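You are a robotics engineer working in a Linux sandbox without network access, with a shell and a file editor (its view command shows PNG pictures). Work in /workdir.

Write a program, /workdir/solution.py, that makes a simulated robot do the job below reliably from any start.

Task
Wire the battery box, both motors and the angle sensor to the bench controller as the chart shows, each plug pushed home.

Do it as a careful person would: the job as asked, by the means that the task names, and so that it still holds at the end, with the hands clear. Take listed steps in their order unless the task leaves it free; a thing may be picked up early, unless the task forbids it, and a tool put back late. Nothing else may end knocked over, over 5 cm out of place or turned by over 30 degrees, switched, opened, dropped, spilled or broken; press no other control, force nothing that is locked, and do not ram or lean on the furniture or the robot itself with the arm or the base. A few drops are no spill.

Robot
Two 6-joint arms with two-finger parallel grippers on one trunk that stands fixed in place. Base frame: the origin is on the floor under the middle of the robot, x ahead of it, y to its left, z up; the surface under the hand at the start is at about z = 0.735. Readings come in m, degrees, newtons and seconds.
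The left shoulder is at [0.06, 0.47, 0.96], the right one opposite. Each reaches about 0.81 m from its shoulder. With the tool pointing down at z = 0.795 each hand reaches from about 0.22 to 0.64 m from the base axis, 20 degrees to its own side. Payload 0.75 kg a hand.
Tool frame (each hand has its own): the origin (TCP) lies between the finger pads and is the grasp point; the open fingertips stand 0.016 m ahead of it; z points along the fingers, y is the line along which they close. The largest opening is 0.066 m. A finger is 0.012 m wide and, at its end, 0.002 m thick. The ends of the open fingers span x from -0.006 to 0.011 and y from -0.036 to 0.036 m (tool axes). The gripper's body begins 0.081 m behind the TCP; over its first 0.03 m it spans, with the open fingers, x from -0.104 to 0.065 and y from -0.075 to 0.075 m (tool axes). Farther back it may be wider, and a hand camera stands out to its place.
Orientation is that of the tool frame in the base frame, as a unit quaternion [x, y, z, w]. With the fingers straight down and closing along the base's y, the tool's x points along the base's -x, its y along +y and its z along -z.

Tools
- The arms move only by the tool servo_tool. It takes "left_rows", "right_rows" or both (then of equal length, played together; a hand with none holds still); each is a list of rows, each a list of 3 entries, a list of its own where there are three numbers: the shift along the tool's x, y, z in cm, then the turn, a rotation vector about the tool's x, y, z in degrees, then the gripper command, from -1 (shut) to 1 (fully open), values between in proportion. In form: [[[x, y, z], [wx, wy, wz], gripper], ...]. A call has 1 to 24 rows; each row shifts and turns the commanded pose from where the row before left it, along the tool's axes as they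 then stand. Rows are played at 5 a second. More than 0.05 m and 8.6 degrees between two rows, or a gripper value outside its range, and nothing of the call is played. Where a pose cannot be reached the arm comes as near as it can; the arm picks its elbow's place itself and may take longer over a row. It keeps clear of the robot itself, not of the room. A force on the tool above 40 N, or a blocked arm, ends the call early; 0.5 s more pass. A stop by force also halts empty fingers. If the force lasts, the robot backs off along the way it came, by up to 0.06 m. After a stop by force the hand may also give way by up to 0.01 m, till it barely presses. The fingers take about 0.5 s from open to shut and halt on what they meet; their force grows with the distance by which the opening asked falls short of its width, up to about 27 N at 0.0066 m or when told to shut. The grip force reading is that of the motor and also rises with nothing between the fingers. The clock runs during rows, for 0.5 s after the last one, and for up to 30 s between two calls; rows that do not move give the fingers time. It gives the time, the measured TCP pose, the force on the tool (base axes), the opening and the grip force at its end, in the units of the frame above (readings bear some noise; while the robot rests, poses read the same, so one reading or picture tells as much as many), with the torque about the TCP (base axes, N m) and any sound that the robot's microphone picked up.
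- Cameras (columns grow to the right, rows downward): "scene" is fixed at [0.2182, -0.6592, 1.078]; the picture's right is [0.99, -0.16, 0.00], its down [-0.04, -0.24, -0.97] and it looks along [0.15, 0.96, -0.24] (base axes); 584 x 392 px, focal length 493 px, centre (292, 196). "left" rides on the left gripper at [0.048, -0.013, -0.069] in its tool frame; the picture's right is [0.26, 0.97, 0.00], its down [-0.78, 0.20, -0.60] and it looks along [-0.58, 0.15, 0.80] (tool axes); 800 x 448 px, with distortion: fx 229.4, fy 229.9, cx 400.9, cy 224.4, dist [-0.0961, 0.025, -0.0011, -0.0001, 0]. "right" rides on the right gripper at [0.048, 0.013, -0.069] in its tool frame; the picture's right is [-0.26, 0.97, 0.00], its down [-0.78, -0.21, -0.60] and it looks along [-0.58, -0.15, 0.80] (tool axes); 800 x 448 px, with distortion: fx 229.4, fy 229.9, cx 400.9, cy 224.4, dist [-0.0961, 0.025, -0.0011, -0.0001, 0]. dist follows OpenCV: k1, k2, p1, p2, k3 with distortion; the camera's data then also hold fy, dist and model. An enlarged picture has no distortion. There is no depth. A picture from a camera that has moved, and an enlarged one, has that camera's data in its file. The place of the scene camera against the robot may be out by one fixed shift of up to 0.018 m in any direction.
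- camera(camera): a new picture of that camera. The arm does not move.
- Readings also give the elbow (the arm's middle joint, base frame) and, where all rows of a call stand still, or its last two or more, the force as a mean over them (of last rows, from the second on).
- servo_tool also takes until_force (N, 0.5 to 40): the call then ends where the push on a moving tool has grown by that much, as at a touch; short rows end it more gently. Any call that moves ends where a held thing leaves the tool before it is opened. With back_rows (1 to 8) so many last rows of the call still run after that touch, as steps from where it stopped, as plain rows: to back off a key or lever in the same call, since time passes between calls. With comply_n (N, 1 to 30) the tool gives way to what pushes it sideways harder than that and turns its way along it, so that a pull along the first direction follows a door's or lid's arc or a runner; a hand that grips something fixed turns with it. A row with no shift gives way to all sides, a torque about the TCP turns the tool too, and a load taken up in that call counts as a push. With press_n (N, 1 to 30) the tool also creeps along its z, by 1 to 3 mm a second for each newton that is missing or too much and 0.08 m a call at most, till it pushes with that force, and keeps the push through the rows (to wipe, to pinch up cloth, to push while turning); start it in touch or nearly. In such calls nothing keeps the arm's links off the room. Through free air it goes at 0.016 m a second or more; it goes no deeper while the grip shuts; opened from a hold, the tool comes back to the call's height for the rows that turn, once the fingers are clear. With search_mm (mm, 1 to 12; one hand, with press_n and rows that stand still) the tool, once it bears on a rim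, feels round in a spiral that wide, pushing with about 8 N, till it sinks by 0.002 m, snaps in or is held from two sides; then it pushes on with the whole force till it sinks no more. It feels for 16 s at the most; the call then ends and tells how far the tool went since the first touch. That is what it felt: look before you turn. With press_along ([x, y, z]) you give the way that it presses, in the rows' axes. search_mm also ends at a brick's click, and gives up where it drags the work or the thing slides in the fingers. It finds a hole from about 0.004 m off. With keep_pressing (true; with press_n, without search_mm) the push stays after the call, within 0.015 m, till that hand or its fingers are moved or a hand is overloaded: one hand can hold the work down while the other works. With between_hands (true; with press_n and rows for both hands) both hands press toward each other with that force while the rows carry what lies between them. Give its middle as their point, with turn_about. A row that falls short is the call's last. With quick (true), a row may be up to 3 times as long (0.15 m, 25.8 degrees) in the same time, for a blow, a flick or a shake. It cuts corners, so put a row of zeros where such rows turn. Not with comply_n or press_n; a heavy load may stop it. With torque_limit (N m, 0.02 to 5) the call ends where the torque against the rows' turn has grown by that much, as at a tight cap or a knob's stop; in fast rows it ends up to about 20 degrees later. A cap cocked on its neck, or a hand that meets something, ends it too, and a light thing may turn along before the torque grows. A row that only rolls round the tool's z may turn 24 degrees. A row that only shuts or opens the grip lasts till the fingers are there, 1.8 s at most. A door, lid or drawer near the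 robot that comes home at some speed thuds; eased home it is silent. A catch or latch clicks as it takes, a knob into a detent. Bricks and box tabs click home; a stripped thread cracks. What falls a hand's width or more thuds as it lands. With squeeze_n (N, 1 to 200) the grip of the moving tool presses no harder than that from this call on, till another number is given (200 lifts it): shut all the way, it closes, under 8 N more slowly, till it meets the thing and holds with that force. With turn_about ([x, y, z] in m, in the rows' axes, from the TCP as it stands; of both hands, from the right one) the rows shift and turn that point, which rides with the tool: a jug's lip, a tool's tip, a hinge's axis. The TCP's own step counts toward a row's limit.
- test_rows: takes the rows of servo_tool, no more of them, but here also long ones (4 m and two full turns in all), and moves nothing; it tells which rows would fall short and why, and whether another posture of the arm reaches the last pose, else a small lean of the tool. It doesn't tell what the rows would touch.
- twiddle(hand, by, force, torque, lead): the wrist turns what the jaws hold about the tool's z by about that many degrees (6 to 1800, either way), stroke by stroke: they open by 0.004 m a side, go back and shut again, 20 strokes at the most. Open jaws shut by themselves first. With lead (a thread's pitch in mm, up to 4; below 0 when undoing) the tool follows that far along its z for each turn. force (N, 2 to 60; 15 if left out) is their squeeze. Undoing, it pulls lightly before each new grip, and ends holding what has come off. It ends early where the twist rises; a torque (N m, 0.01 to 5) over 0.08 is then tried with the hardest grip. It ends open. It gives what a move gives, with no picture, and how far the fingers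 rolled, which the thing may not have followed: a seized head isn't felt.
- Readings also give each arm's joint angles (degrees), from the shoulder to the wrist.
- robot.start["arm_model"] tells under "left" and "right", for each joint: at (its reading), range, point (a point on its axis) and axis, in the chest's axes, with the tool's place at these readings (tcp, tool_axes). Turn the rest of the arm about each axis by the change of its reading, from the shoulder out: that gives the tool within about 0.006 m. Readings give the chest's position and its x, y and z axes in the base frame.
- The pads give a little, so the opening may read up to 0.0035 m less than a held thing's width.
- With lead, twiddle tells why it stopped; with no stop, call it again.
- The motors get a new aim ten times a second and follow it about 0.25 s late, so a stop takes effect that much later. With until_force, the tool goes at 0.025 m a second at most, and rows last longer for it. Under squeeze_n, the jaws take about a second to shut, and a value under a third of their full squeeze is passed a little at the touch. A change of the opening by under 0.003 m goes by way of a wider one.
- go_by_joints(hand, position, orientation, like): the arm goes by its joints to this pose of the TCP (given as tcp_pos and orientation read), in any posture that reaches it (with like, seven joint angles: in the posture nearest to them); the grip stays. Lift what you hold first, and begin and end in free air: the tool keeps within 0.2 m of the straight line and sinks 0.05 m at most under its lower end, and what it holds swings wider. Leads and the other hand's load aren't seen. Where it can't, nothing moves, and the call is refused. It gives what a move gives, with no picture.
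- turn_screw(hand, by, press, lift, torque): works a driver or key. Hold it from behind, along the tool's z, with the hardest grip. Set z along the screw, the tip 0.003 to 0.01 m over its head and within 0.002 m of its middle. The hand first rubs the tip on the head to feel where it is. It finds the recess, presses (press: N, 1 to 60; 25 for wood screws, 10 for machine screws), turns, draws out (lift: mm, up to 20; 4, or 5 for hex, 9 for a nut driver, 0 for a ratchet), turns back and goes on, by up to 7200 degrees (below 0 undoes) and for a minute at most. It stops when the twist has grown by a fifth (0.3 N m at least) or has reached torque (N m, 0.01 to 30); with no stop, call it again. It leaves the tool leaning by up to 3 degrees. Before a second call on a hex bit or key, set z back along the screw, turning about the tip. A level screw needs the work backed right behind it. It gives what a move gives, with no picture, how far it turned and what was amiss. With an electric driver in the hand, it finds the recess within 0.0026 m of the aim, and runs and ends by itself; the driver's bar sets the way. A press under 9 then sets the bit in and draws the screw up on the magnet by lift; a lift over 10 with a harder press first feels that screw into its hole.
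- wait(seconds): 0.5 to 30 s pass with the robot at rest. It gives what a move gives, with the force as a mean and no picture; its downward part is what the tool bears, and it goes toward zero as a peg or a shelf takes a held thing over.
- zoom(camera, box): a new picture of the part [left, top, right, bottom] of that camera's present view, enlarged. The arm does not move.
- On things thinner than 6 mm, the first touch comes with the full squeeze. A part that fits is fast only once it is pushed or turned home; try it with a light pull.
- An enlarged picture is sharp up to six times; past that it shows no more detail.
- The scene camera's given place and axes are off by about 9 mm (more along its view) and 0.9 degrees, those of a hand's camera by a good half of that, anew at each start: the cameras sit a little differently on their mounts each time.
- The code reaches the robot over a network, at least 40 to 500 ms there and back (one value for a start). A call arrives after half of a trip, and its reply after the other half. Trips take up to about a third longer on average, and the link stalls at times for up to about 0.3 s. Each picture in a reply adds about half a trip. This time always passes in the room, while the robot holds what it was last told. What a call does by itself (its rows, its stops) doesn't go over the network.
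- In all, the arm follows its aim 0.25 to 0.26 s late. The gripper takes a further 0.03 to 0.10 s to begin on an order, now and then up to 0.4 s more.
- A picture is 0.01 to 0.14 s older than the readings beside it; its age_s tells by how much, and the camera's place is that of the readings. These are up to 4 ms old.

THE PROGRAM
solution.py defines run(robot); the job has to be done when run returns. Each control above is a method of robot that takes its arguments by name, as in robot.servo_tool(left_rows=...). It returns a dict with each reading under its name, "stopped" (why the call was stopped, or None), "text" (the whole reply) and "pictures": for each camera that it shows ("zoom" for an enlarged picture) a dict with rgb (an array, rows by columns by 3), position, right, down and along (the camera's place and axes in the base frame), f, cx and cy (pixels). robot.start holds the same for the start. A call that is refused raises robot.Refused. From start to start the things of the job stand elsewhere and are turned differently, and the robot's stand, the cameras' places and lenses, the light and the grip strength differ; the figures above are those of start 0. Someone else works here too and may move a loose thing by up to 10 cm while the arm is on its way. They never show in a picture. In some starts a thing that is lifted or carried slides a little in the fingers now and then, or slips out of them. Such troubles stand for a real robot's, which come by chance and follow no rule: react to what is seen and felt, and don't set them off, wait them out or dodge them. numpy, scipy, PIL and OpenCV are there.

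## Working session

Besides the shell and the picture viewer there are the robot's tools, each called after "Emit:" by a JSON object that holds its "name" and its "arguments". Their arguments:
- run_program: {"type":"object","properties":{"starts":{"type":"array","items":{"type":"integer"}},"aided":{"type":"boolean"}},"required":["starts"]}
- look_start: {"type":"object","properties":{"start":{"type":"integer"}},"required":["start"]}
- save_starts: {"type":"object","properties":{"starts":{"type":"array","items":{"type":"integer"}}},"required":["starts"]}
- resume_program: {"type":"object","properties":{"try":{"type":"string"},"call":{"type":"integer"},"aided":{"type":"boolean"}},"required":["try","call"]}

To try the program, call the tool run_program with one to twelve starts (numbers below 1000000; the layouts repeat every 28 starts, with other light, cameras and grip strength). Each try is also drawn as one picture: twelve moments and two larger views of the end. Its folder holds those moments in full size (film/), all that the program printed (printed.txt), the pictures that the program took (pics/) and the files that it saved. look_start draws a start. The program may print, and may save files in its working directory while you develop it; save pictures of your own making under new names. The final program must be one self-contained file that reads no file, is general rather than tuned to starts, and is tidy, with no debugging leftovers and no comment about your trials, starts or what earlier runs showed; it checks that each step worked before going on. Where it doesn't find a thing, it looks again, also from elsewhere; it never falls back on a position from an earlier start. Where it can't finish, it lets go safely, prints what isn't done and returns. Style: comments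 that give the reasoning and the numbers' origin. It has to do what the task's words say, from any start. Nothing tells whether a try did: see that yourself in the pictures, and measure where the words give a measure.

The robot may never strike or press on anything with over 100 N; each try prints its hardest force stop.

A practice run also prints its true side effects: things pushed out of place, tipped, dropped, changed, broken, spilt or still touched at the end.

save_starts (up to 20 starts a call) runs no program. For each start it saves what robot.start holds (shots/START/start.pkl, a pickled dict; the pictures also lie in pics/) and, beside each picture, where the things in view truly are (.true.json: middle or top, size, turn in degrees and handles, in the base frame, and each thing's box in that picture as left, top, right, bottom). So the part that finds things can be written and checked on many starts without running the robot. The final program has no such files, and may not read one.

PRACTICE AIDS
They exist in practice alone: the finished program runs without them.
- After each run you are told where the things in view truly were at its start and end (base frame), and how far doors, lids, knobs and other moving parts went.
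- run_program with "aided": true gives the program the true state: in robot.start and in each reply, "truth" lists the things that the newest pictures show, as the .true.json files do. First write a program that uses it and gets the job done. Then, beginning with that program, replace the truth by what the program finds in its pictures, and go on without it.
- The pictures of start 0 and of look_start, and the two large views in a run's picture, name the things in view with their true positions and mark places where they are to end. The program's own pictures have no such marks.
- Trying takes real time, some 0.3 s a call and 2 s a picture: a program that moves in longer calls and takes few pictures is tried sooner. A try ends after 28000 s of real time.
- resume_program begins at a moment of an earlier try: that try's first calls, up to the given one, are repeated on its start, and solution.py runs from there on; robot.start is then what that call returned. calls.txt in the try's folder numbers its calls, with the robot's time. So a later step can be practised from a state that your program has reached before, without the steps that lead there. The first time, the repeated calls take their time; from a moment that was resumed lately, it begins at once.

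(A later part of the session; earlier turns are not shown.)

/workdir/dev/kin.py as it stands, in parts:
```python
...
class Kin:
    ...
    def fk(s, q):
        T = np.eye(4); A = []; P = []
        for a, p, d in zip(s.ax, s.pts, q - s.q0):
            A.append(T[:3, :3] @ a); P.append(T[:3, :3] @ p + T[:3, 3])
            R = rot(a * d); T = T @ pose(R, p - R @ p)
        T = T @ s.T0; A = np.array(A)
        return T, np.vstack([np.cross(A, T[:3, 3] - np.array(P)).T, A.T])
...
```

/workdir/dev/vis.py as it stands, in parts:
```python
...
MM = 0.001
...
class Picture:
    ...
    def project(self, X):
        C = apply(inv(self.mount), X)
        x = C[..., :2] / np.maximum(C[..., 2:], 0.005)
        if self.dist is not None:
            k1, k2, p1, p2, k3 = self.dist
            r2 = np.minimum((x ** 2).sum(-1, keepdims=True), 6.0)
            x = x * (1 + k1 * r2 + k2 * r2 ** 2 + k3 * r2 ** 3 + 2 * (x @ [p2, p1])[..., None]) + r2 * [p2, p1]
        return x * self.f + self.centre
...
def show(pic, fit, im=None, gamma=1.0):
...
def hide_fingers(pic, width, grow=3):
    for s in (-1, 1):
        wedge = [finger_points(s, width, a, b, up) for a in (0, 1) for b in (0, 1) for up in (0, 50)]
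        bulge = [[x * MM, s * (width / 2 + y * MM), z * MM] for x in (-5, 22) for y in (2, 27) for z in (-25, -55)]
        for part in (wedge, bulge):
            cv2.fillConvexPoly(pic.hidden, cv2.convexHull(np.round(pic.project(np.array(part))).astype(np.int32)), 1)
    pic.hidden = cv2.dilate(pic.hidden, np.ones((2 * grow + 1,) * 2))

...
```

Emit:
{"name": "run_program", "arguments": {"starts": [0,3], "aided": true}}

```text
start 0: the program ran to its end; ended at 34 s after 24 calls; force stops 0; side effects: none; picture: runs/009_start0/film.png
truly, at the start (base frame, m): red lead middle [0.343, 0.463, 0.738]; red plug middle [0.456, 0.483, 0.742], turned -107.0 degrees; red plug middle [0.425, 0.384, 0.742], turned -107.0 degrees; yellow lead middle [0.251, 0.174, 0.738]; yellow plug middle [0.362, 0.208, 0.742], turned -99.0 degrees; yellow plug middle [0.345, 0.106, 0.742], turned -99.0 degrees; blue lead middle [0.328, 0.069, 0.742]; blue plug middle [0.44, 0.021, 0.742], turned -82.0 degrees; blue plug middle [0.425, 0.124, 0.742], turned -82.0 degrees; green lead middle [0.239, -0.086, 0.738]; green plug middle [0.355, -0.089, 0.742], turned -65.0 degrees; green plug middle [0.311, 0.005, 0.742], turned -65.0 degrees; wiring chart middle [0.733, 0.064, 0.868], turned -89.0 degrees; fork post middle [0.354, 0.605, 0.8], turned -90.0 degrees
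truly, at the end (base frame, m): red lead middle [0.343, 0.463, 0.738]; yellow lead middle [0.251, 0.174, 0.738]; yellow plug middle [0.362, 0.208, 0.742], turned -99.0 degrees; yellow plug middle [0.345, 0.106, 0.742], turned -99.0 degrees; blue lead middle [0.328, 0.069, 0.742]; blue plug middle [0.44, 0.021, 0.742], turned -82.0 degrees; blue plug middle [0.425, 0.124, 0.742], turned -82.0 degrees; green lead middle [0.239, -0.086, 0.738]; green plug middle [0.355, -0.089, 0.742], turned -65.0 degrees; green plug middle [0.311, 0.005, 0.742], turned -65.0 degrees; fork post middle [0.354, 0.605, 0.8], turned -90.0 degrees; throwing ball middle [0.354, 0.677, 0.769], turned 90.0 degrees; boom extension middle [0.267, 0.687, 0.744], turned -92.0 degrees

start 3: the program ran to its end; ended at 24 s after 24 calls; force stops 0; side effects: none; picture: runs/009_start3/film.png
truly, at the start (base frame, m): red lead middle [0.323, 0.175, 0.738]; red plug middle [0.407, 0.252, 0.742], turned -76.0 degrees; red plug middle [0.436, 0.151, 0.742], turned -75.0 degrees; yellow lead middle [0.241, -0.024, 0.738]; yellow plug middle [0.321, 0.061, 0.742], turned -70.0 degrees; yellow plug middle [0.357, -0.037, 0.742], turned -70.0 degrees; blue lead middle [0.248, 0.152, 0.739]; blue plug middle [0.36, 0.106, 0.742], turned -92.0 degrees; blue plug middle [0.344, 0.203, 0.742], turned -92.0 degrees; green lead middle [0.285, -0.198, 0.738]; green plug middle [0.402, -0.198, 0.742], turned -64.0 degrees; green plug middle [0.356, -0.105, 0.742], turned -64.0 degrees; fork post middle [0.354, 0.555, 0.8], turned -90.0 degrees; wiring chart middle [0.707, 0.01, 0.868], turned -90.0 degrees
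truly, at the end (base frame, m): red lead middle [0.323, 0.175, 0.738]; red plug middle [0.407, 0.252, 0.742], turned -76.0 degrees; red plug middle [0.436, 0.151, 0.742], turned -75.0 degrees; yellow lead middle [0.241, -0.024, 0.738]; yellow plug middle [0.321, 0.061, 0.742], turned -70.0 degrees; yellow plug middle [0.357, -0.037, 0.742], turned -70.0 degrees; blue lead middle [0.248, 0.152, 0.739]; blue plug middle [0.36, 0.106, 0.742], turned -92.0 degrees; blue plug middle [0.344, 0.203, 0.742], turned -92.0 degrees; green lead middle [0.285, -0.198, 0.738]; green plug middle [0.402, -0.198, 0.742], turned -64.0 degrees; green plug middle [0.356, -0.105, 0.742], turned -64.0 degrees; fork post middle [0.354, 0.555, 0.8], turned -90.0 degrees; throwing ball middle [0.354, 0.627, 0.769], turned 90.0 degrees; boom extension middle [0.266, 0.637, 0.744], turned -92.0 degrees; ball cup middle [0.359, 0.72, 0.747], turned 90.0 degrees
```

```bash
cd /workdir/dev; cat > t5.py <<'E'
from vis import *
D=pickle.load(open('/workdir/runs/009_start0/fing.pkl','rb'))
ims=[]
for d in (D[0],D[1],D[3],D[4]):
    pic=Picture(d,d['mount']); hide_fingers(pic,d['width'],0)
    im=show(pic,None,gamma=0.6); ims.append(im); print(d['width'])
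cv2.imwrite('/workdir/view/m.jpg',np.vstack([np.hstack(ims[:2]),np.hstack(ims[2:])]))
E
python t5.py
```

```text
0.0661
0.0362
0.0154
0.0001
```

View /workdir/view/m.jpg

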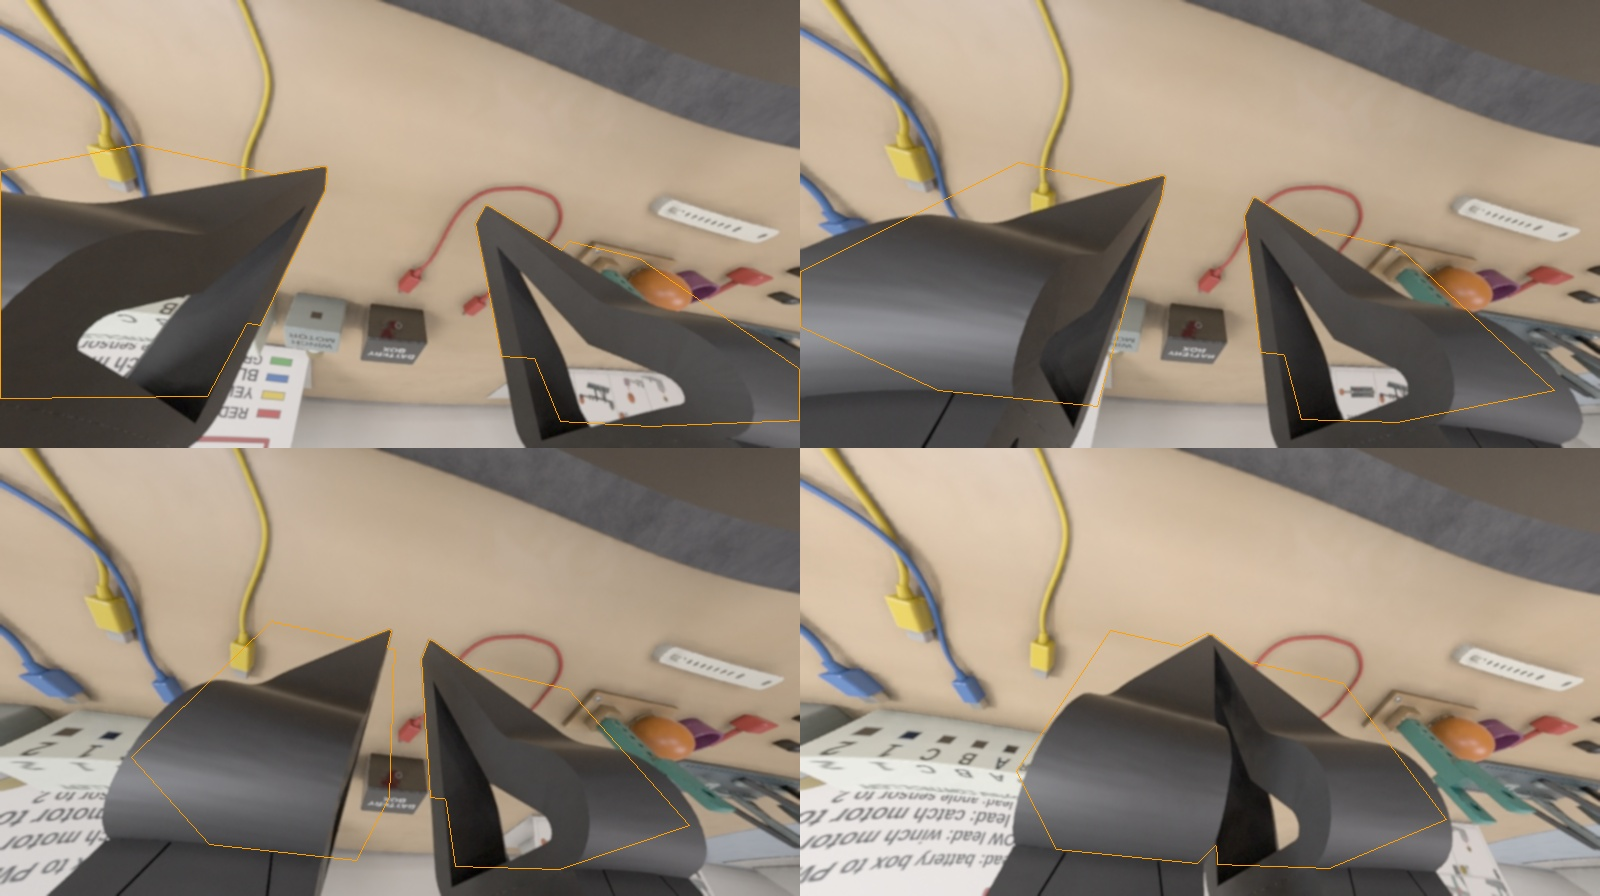

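```bash
cd /workdir/dev; cat > t5.py <<'E'
from vis import *
from scipy.optimize import minimize
D=pickle.load(open('/workdir/runs/009_start0/fing.pkl','rb'))+pickle.load(open('/workdir/runs/009_start3/fing.pkl','rb'))
P=[]
for d in D:
    pic=Picture(d,d['mount']); h,s,v=np.moveaxis(cv2.cvtColor(pic.rgb/255,cv2.COLOR_RGB2HSV),2,0)
    lab=np.where(v<0.42,1.0,np.where(v>0.55,-1.0,0.0)).astype(np.float32); P.append((pic,d['width'],lab))
def mask(pic,width,x):
    m=np.zeros((448,800),np.uint8)
    prof=[(6,0),(6+.19*x[0],x[0]),(x[1],x[2]),(x[3],x[4]),(x[5],x[6]),(x[7],x[8]),(x[9],75)]
    for s in (-1,1):
        for a,b in zip(prof,prof[1:]):
            X=np.array([[xx,s*(width*500+y),16-up] for near,up in (a,b) for xx in (near,-4.1-.34*up) for y in (.1+x[10]/100*up,1.5+x[11]/100*up)])*MM
            cv2.fillConvexPoly(m,cv2.convexHull(np.round(pic.project(X)*8).astype(np.int32)),1,cv2.LINE_8,3)
    return m
def cost(x): return -sum((mask(p,w,x)*l).sum() for p,w,l in P)
x=np.array([30,19,42,24,50,24,58,20,66,20,9,47.])
c=cost(x)
for st in (2,1,1,.5,.5):
  for rep in range(3):
    for i in range(12):
        for sg in (-1,1):
            while True:
                y=x.copy(); y[i]+=sg*st; cy=cost(y)
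                if cy<c: x,c=y,cy
                else: break
print(x,c)
ims=[]
for i in (0,1,3,8,12,18):
    pic,w,l=P[i]; pic.hidden=mask(pic,w,x); ims.append(show(pic,None,gamma=0.6))
cv2.imwrite('/workdir/view/m.jpg',np.vstack([np.hstack(ims[:2]),np.hstack(ims[2:4]),np.hstack(ims[4:])]))
E
time python t5.py
```

```text
[-6.  25.  44.5 17.  52.5 24.  61.  26.  68.  14.5  9.5 38.5] -1.973321e+06
real	0m9.649s
user	0m9.587s
sys	0m0.256s
```

View /workdir/view/m.jpg

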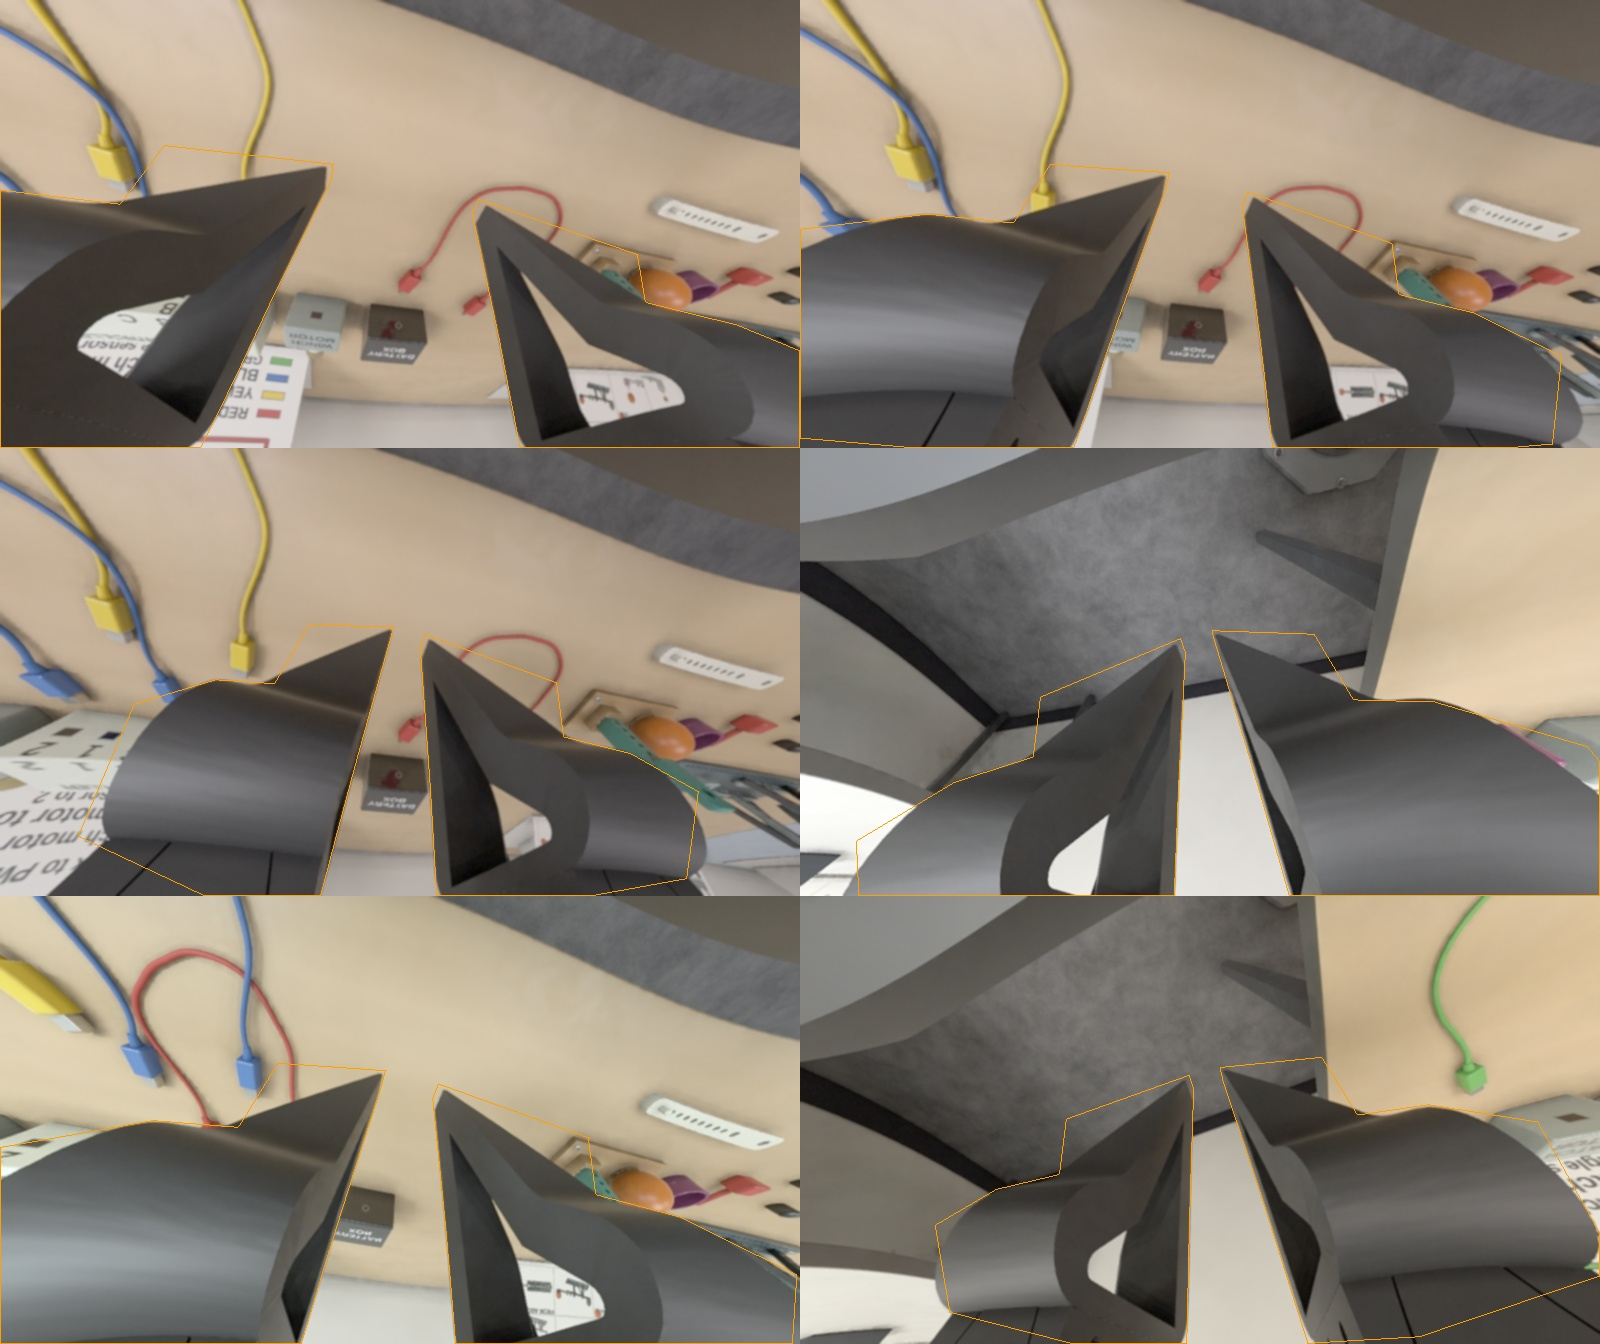

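```bash
cd /workdir/dev; sed -i "s/^for d in D:/for d in [d for d in D if d['side']=='left']:/; s/for i in (0,1,3,8,12,18)/for i in (0,1,3,5,7,8)/; s/^x=np.array(.*/x=np.array([38,17,47,23,56,26,64,24,70,18,9,44.])/" t5.py; python t5.py
```

```text
[ 4.  18.  47.5 18.5 54.  26.5 64.  24.  71.  18.   9.5 35.5] -970372.0
```

View /workdir/view/m.jpg

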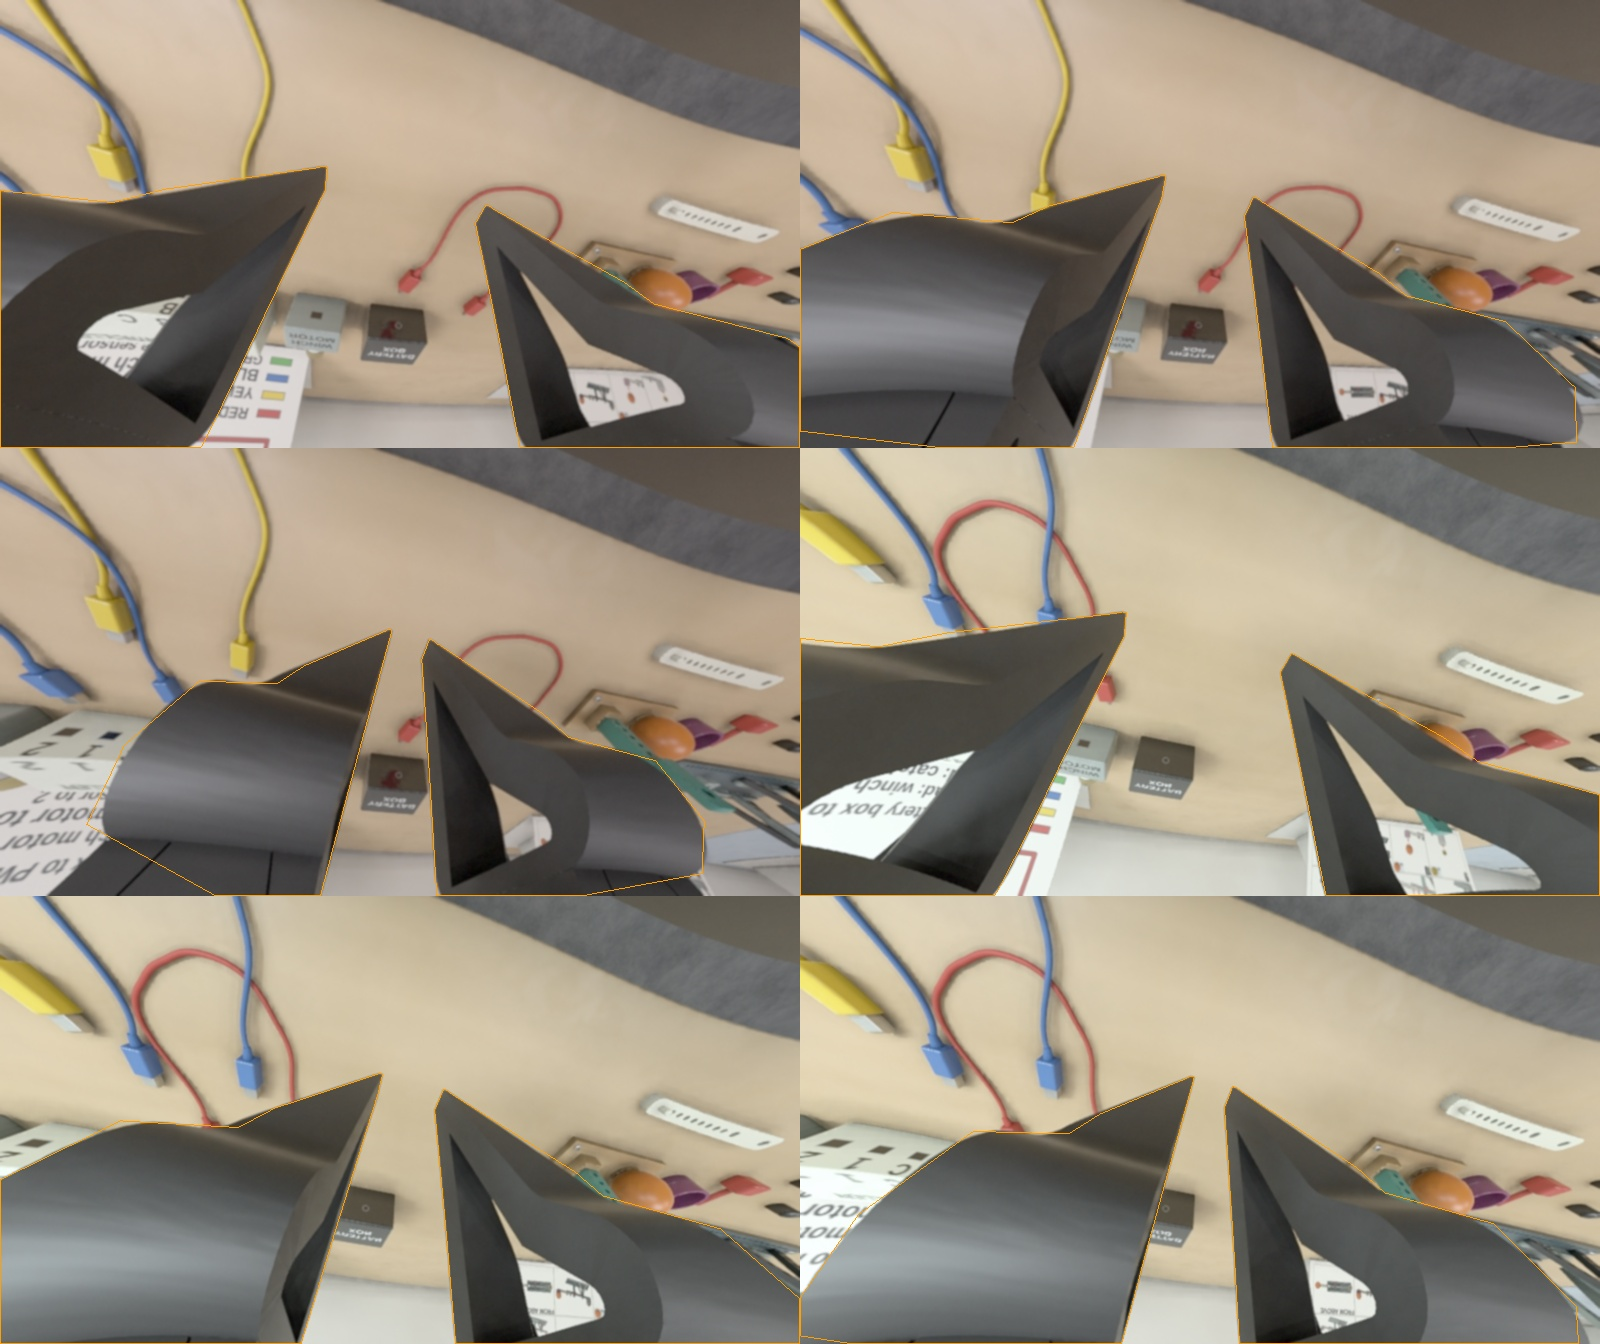

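```bash
cd /workdir/dev; cat > t6.py <<'E'
from kin import *
d=pickle.load(open('/workdir/runs/008_start0/log.pkl','rb'))['log']
s=pickle.load(open('/workdir/shots/0/start.pkl','rb')); k=Kin(s,'left')
tau=np.array([k.fk(l['q'])[1].T@np.r_[l['F'],l['M']] for l in d]); dq=np.array([l['qc']-l['q'] for l in d])
for j in range(6):
    A=np.c_[dq[:,j],np.ones(len(d))]; c=np.linalg.lstsq(A,-tau[:,j],rcond=None)[0]; r=A@c+tau[:,j]
    print(j,'k',round(c[0],1),'off',round(c[1],2),'res',r.std().round(3),'range tau',tau[:,j].min().round(2),tau[:,j].max().round(2))
for i,l in enumerate(d):
    if abs(l['F'][0])>6: print(i,np.round(np.degrees(dq[i]),2),np.round(-tau[i],2),l['F'])
E
python t6.py; sed -n 1,200p /workdir/runs/008_start0/printed.txt | head -20
```

```text
0 k 48.6 off 0.15 res 0.234 range tau -0.42 1.29
1 k 41.9 off -0.14 res 0.717 range tau -1.42 2.27
2 k 192.4 off -0.66 res 0.674 range tau -1.62 8.67
3 k 2.4 off -0.06 res 0.19 range tau -0.19 0.66
4 k 144.0 off 0.4 res 0.71 range tau -1.14 4.57
5 k 1.8 off -0.02 res 0.048 range tau -0.1 0.13
34 [-0.53  0.31 -0.25 -1.03 -0.25  0.48] [-0.37 -0.73 -2.52 -0.19 -1.14 -0.04] [-6.6  0.3  1.2]
38 [-0.52  0.43 -0.61 -1.22 -0.33  0.64] [-0.69 -0.75 -2.74 -0.22 -1.27  0.02] [-7.4 -0.2  1.5]
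39 [-0.63  0.45 -0.83 -1.27 -0.6   0.7 ] [-0.47 -0.67 -3.49 -0.29 -1.69 -0.07] [-9.8  0.6  2.8]
40 [-0.74  0.46 -1.13 -1.2  -0.69  0.53] [-0.77 -1.06 -4.31 -0.35 -2.09 -0.03] [-11.7   0.3   2.9]
41 [-0.86  0.31 -1.34 -1.26 -0.91  0.46] [-0.75 -1.39 -5.44 -0.4  -2.63 -0.05] [-14.6   0.9   3.5]
42 [-0.93  0.32 -1.6  -1.28 -1.14  0.4 ] [-0.61 -1.59 -6.32 -0.45 -3.09 -0.09] [-16.9   1.6   4.2]
43 [-1.07  0.2  -1.87 -1.26 -1.24  0.24] [-0.84 -2.27 -7.46 -0.47 -3.6  -0.04] [-19.3   1.6   3.9]
44 [-1.12  0.31 -2.17 -1.5  -1.48  0.5 ] [-0.86 -1.63 -8.02 -0.52 -4.09 -0.08] [-22.    2.    6.8]
45 [-1.25  0.36 -2.31 -1.4  -2.03  0.3 ] [-1.19 -1.16 -8.67 -0.66 -4.57 -0.07] [-24.9   1.8   9.3]
84 [-0.55  0.34 -0.34 -0.54 -0.62  0.18] [-0.53 -1.3  -2.88 -0.29 -1.27 -0.04] [-6.9  1.9 -0.2]
85 [-0.62  0.42 -0.54 -0.62 -0.59  0.28] [-0.48 -0.28 -2.91 -0.32 -1.55 -0.08] [-8.6  2.7  2.9]
86 [-0.74  0.4  -0.54 -0.55 -0.74  0.23] [-0.64 -0.47 -2.94 -0.35 -1.61 -0.07] [-8.4  2.2  2.6]
87 [-0.92  0.56 -0.86 -0.16 -0.57 -0.39] [-0.46  0.18 -3.77 -0.29 -2.13 -0.04] [-11.9   4.4   5.3]
88 [-0.96  0.61 -1.01 -0.47 -0.76 -0.17] [-1.12  0.91 -4.2  -0.51 -2.54 -0.1 ] [-15.1   4.1   8. ]
89 [-1.14  0.74 -1.23 -0.41 -1.11 -0.51] [-1.08  1.03 -4.79 -0.53 -2.93 -0.11] [-17.    5.1   9.1]
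90 [-1.18  0.62 -1.37 -0.79 -1.23 -0.14] [-1.12  0.67 -5.96 -0.55 -3.57 -0.07] [-19.8   6.4   9.7]
91 [-1.18  0.56 -1.28 -0.52 -1.22 -0.35] [-1.25  0.81 -5.47 -0.61 -3.35 -0.09] [-18.8   5.5   9.5]
92 [-1.31  0.72 -1.55 -0.64 -1.47 -0.14] [-1.29  1.23 -6.39 -0.6  -4.01 -0.04] [-22.2   7.1  11.9]
```

```bash
cd /workdir/dev; cat > t7.py <<'E'
from kin import *
for n in range(28):
    s=pickle.load(open(f'/workdir/shots/{n}/start.pkl','rb'))
    print(n,s['left_tcp_pos'],np.round(s['left_joint angles']).astype(int)[[0,1,3,4,5,6]],s['right_tcp_pos'],np.round(s['right_joint angles']).astype(int)[[0,1,3,4,5,6]],s['arm_model']['left']['point'][1],s['chest position'][2])
E
python t7.py
```

```text
0 [0.3341, 0.2523, 1.076] [38 -1 88  0 94 38] [0.3494, -0.0357, 0.9637] [56 37 54  0 91 56] [0.06, 0.47, 0.0] 0.9599
1 [0.4254, 0.2522, 0.9874] [31 15 84  0 82 31] [0.3347, -0.1098, 1.0301] [53 20 69  0 93 52] [0.06, 0.47, 0.0] 0.9601
2 [0.3219, 0.1477, 1.06] [51 12 75  0 95 51] [0.2614, -0.1229, 1.092] [ 60  10  72   0 100  59] [0.06, 0.47, 0.0] 0.96
3 [0.3608, 0.2115, 1.0321] [41  8 85  0 88 40] [0.3396, -0.0951, 0.9949] [53 23 70  0 88 53] [0.06, 0.47, 0.0] 0.9599
4 [0.3179, 0.1561, 1.049] [51 10 79  0 92 50] [0.317, -0.1571, 1.0837] [51 10 73  0 98 50] [0.06, 0.47, 0.0] 0.9601
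5 [0.3872, 0.1559, 0.9659] [44 21 79  0 81 44] [0.3243, -0.1395, 0.999] [51 14 84  0 84 51] [0.06, 0.47, 0.0] 0.9598
6 [0.3257, 0.1368, 1.0309] [51 14 77  0 90 51] [0.3234, -0.1406, 0.9897] [51 14 85  0 82 51] [0.06, 0.47, 0.0] 0.9601
7 [0.3666, 0.2008, 1.025] [41 10 83  0 88 41] [0.2777, -0.0799, 0.9657] [61 20 81  0 80 60] [0.06, 0.47, 0.0] 0.9602
8 [0.3739, 0.1862, 1.0201] [42 14 80  0 88 42] [0.3287, -0.128, 1.014] [52 16 78  0 88 52] [0.06, 0.47, 0.0] 0.96
9 [0.327, 0.1358, 1.0316] [51 14 76  0 90 51] [0.3217, -0.1455, 1.0105] [51 12 83  0 86 51] [0.06, 0.47, 0.0] 0.9599
10 [0.4635, 0.3343, 0.9956] [19 14 83  0 84 18] [0.3422, -0.0819, 1.0186] [54 26 61  0 94 54] [0.06, 0.47, 0.0] 0.9601
11 [0.3323, 0.2551, 1.0969] [38 -1 84  0 98 38] [0.3358, -0.1065, 1.0095] [53 20 72  0 89 52] [0.06, 0.47, 0.0] 0.96
12 [0.3122, 0.1678, 1.0899] [50  8 74  0 99 50] [0.2772, -0.0804, 1.0486] [61 18 67  0 96 60] [0.06, 0.47, 0.0] 0.9602
13 [0.3676, 0.199, 1.0099] [41 11 85  0 85 41] [0.3472, -0.0536, 0.9975] [55 32 54  0 94 55] [0.06, 0.47, 0.0] 0.9602
14 [0.4008, 0.3223, 1.0565] [23  3 87  0 91 23] [0.3459, -0.0641, 0.9876] [55 30 61  0 91 54] [0.06, 0.47, 0.0] 0.9599
15 [0.4383, 0.3591, 1.0195] [16  8 88  0 86 16] [0.2819, -0.0582, 1.0183] [62 23 66  0 92 61] [0.06, 0.47, 0.0] 0.96
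16 [0.2663, 0.1145, 1.0794] [60 12 71  0 98 60] [0.3221, -0.1448, 1.0297] [51 12 80  0 89 51] [0.06, 0.47, 0.0] 0.96
17 [0.2624, 0.1234, 1.0794] [60  9 74  0 98 60] [0.2717, -0.0985, 1.0809] [ 60  15  66   0 100  60] [0.06, 0.47, 0.0] 0.9601
18 [0.2613, 0.1261, 1.0943] [ 60   9  72   0 100  60] [0.3295, -0.1256, 1.0507] [52 16 70  0 95 52] [0.06, 0.47, 0.0] 0.9601
19 [0.3615, 0.2098, 1.0462] [41  8 82  0 91 41] [0.3176, -0.1558, 1.0426] [51 10 81  0 91 50] [0.06, 0.47, 0.0] 0.9598
20 [0.2636, 0.12, 1.0672] [60 10 76  0 95 60] [0.3746, -0.1824, 0.9873] [42 15 84  0 82 42] [0.06, 0.47, 0.0] 0.9599
21 [0.3406, 0.0936, 0.9867] [53 24 71  0 87 53] [0.2993, -0.1888, 1.0777] [50  3 83  0 95 49] [0.06, 0.47, 0.0] 0.9599
22 [0.2817, 0.0644, 1.0478] [61 22 62  0 98 61] [0.3433, -0.2379, 1.063] [39  2 87  0 92 39] [0.06, 0.47, 0.0] 0.96
23 [0.3385, 0.1007, 0.9994] [53 22 71  0 88 53] [0.3609, -0.2095, 1.0468] [41  8 82  0 91 41] [0.06, 0.47, 0.0] 0.96
24 [0.341, 0.0924, 0.9653] [53 24 74  0 83 53] [0.4011, -0.3105, 1.0418] [25  4 88  0 89 25] [0.06, 0.47, 0.0] 0.9599
25 [0.3645, 0.205, 1.0343] [41 10 83  0 89 41] [0.3285, -0.1302, 1.0502] [52 16 71  0 94 51] [0.06, 0.47, 0.0] 0.96
26 [0.3463, 0.067, 0.9651] [55 30 66  0 86 54] [0.4344, -0.3255, 1.0175] [21  9 87  0 85 21] [0.06, 0.47, 0.0] 0.9599
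27 [0.3197, 0.1519, 1.0206] [51 11 83  0 87 50] [0.3844, -0.1608, 0.9661] [44 20 81  0 80 43] [0.06, 0.47, 0.0] 0.9599
```

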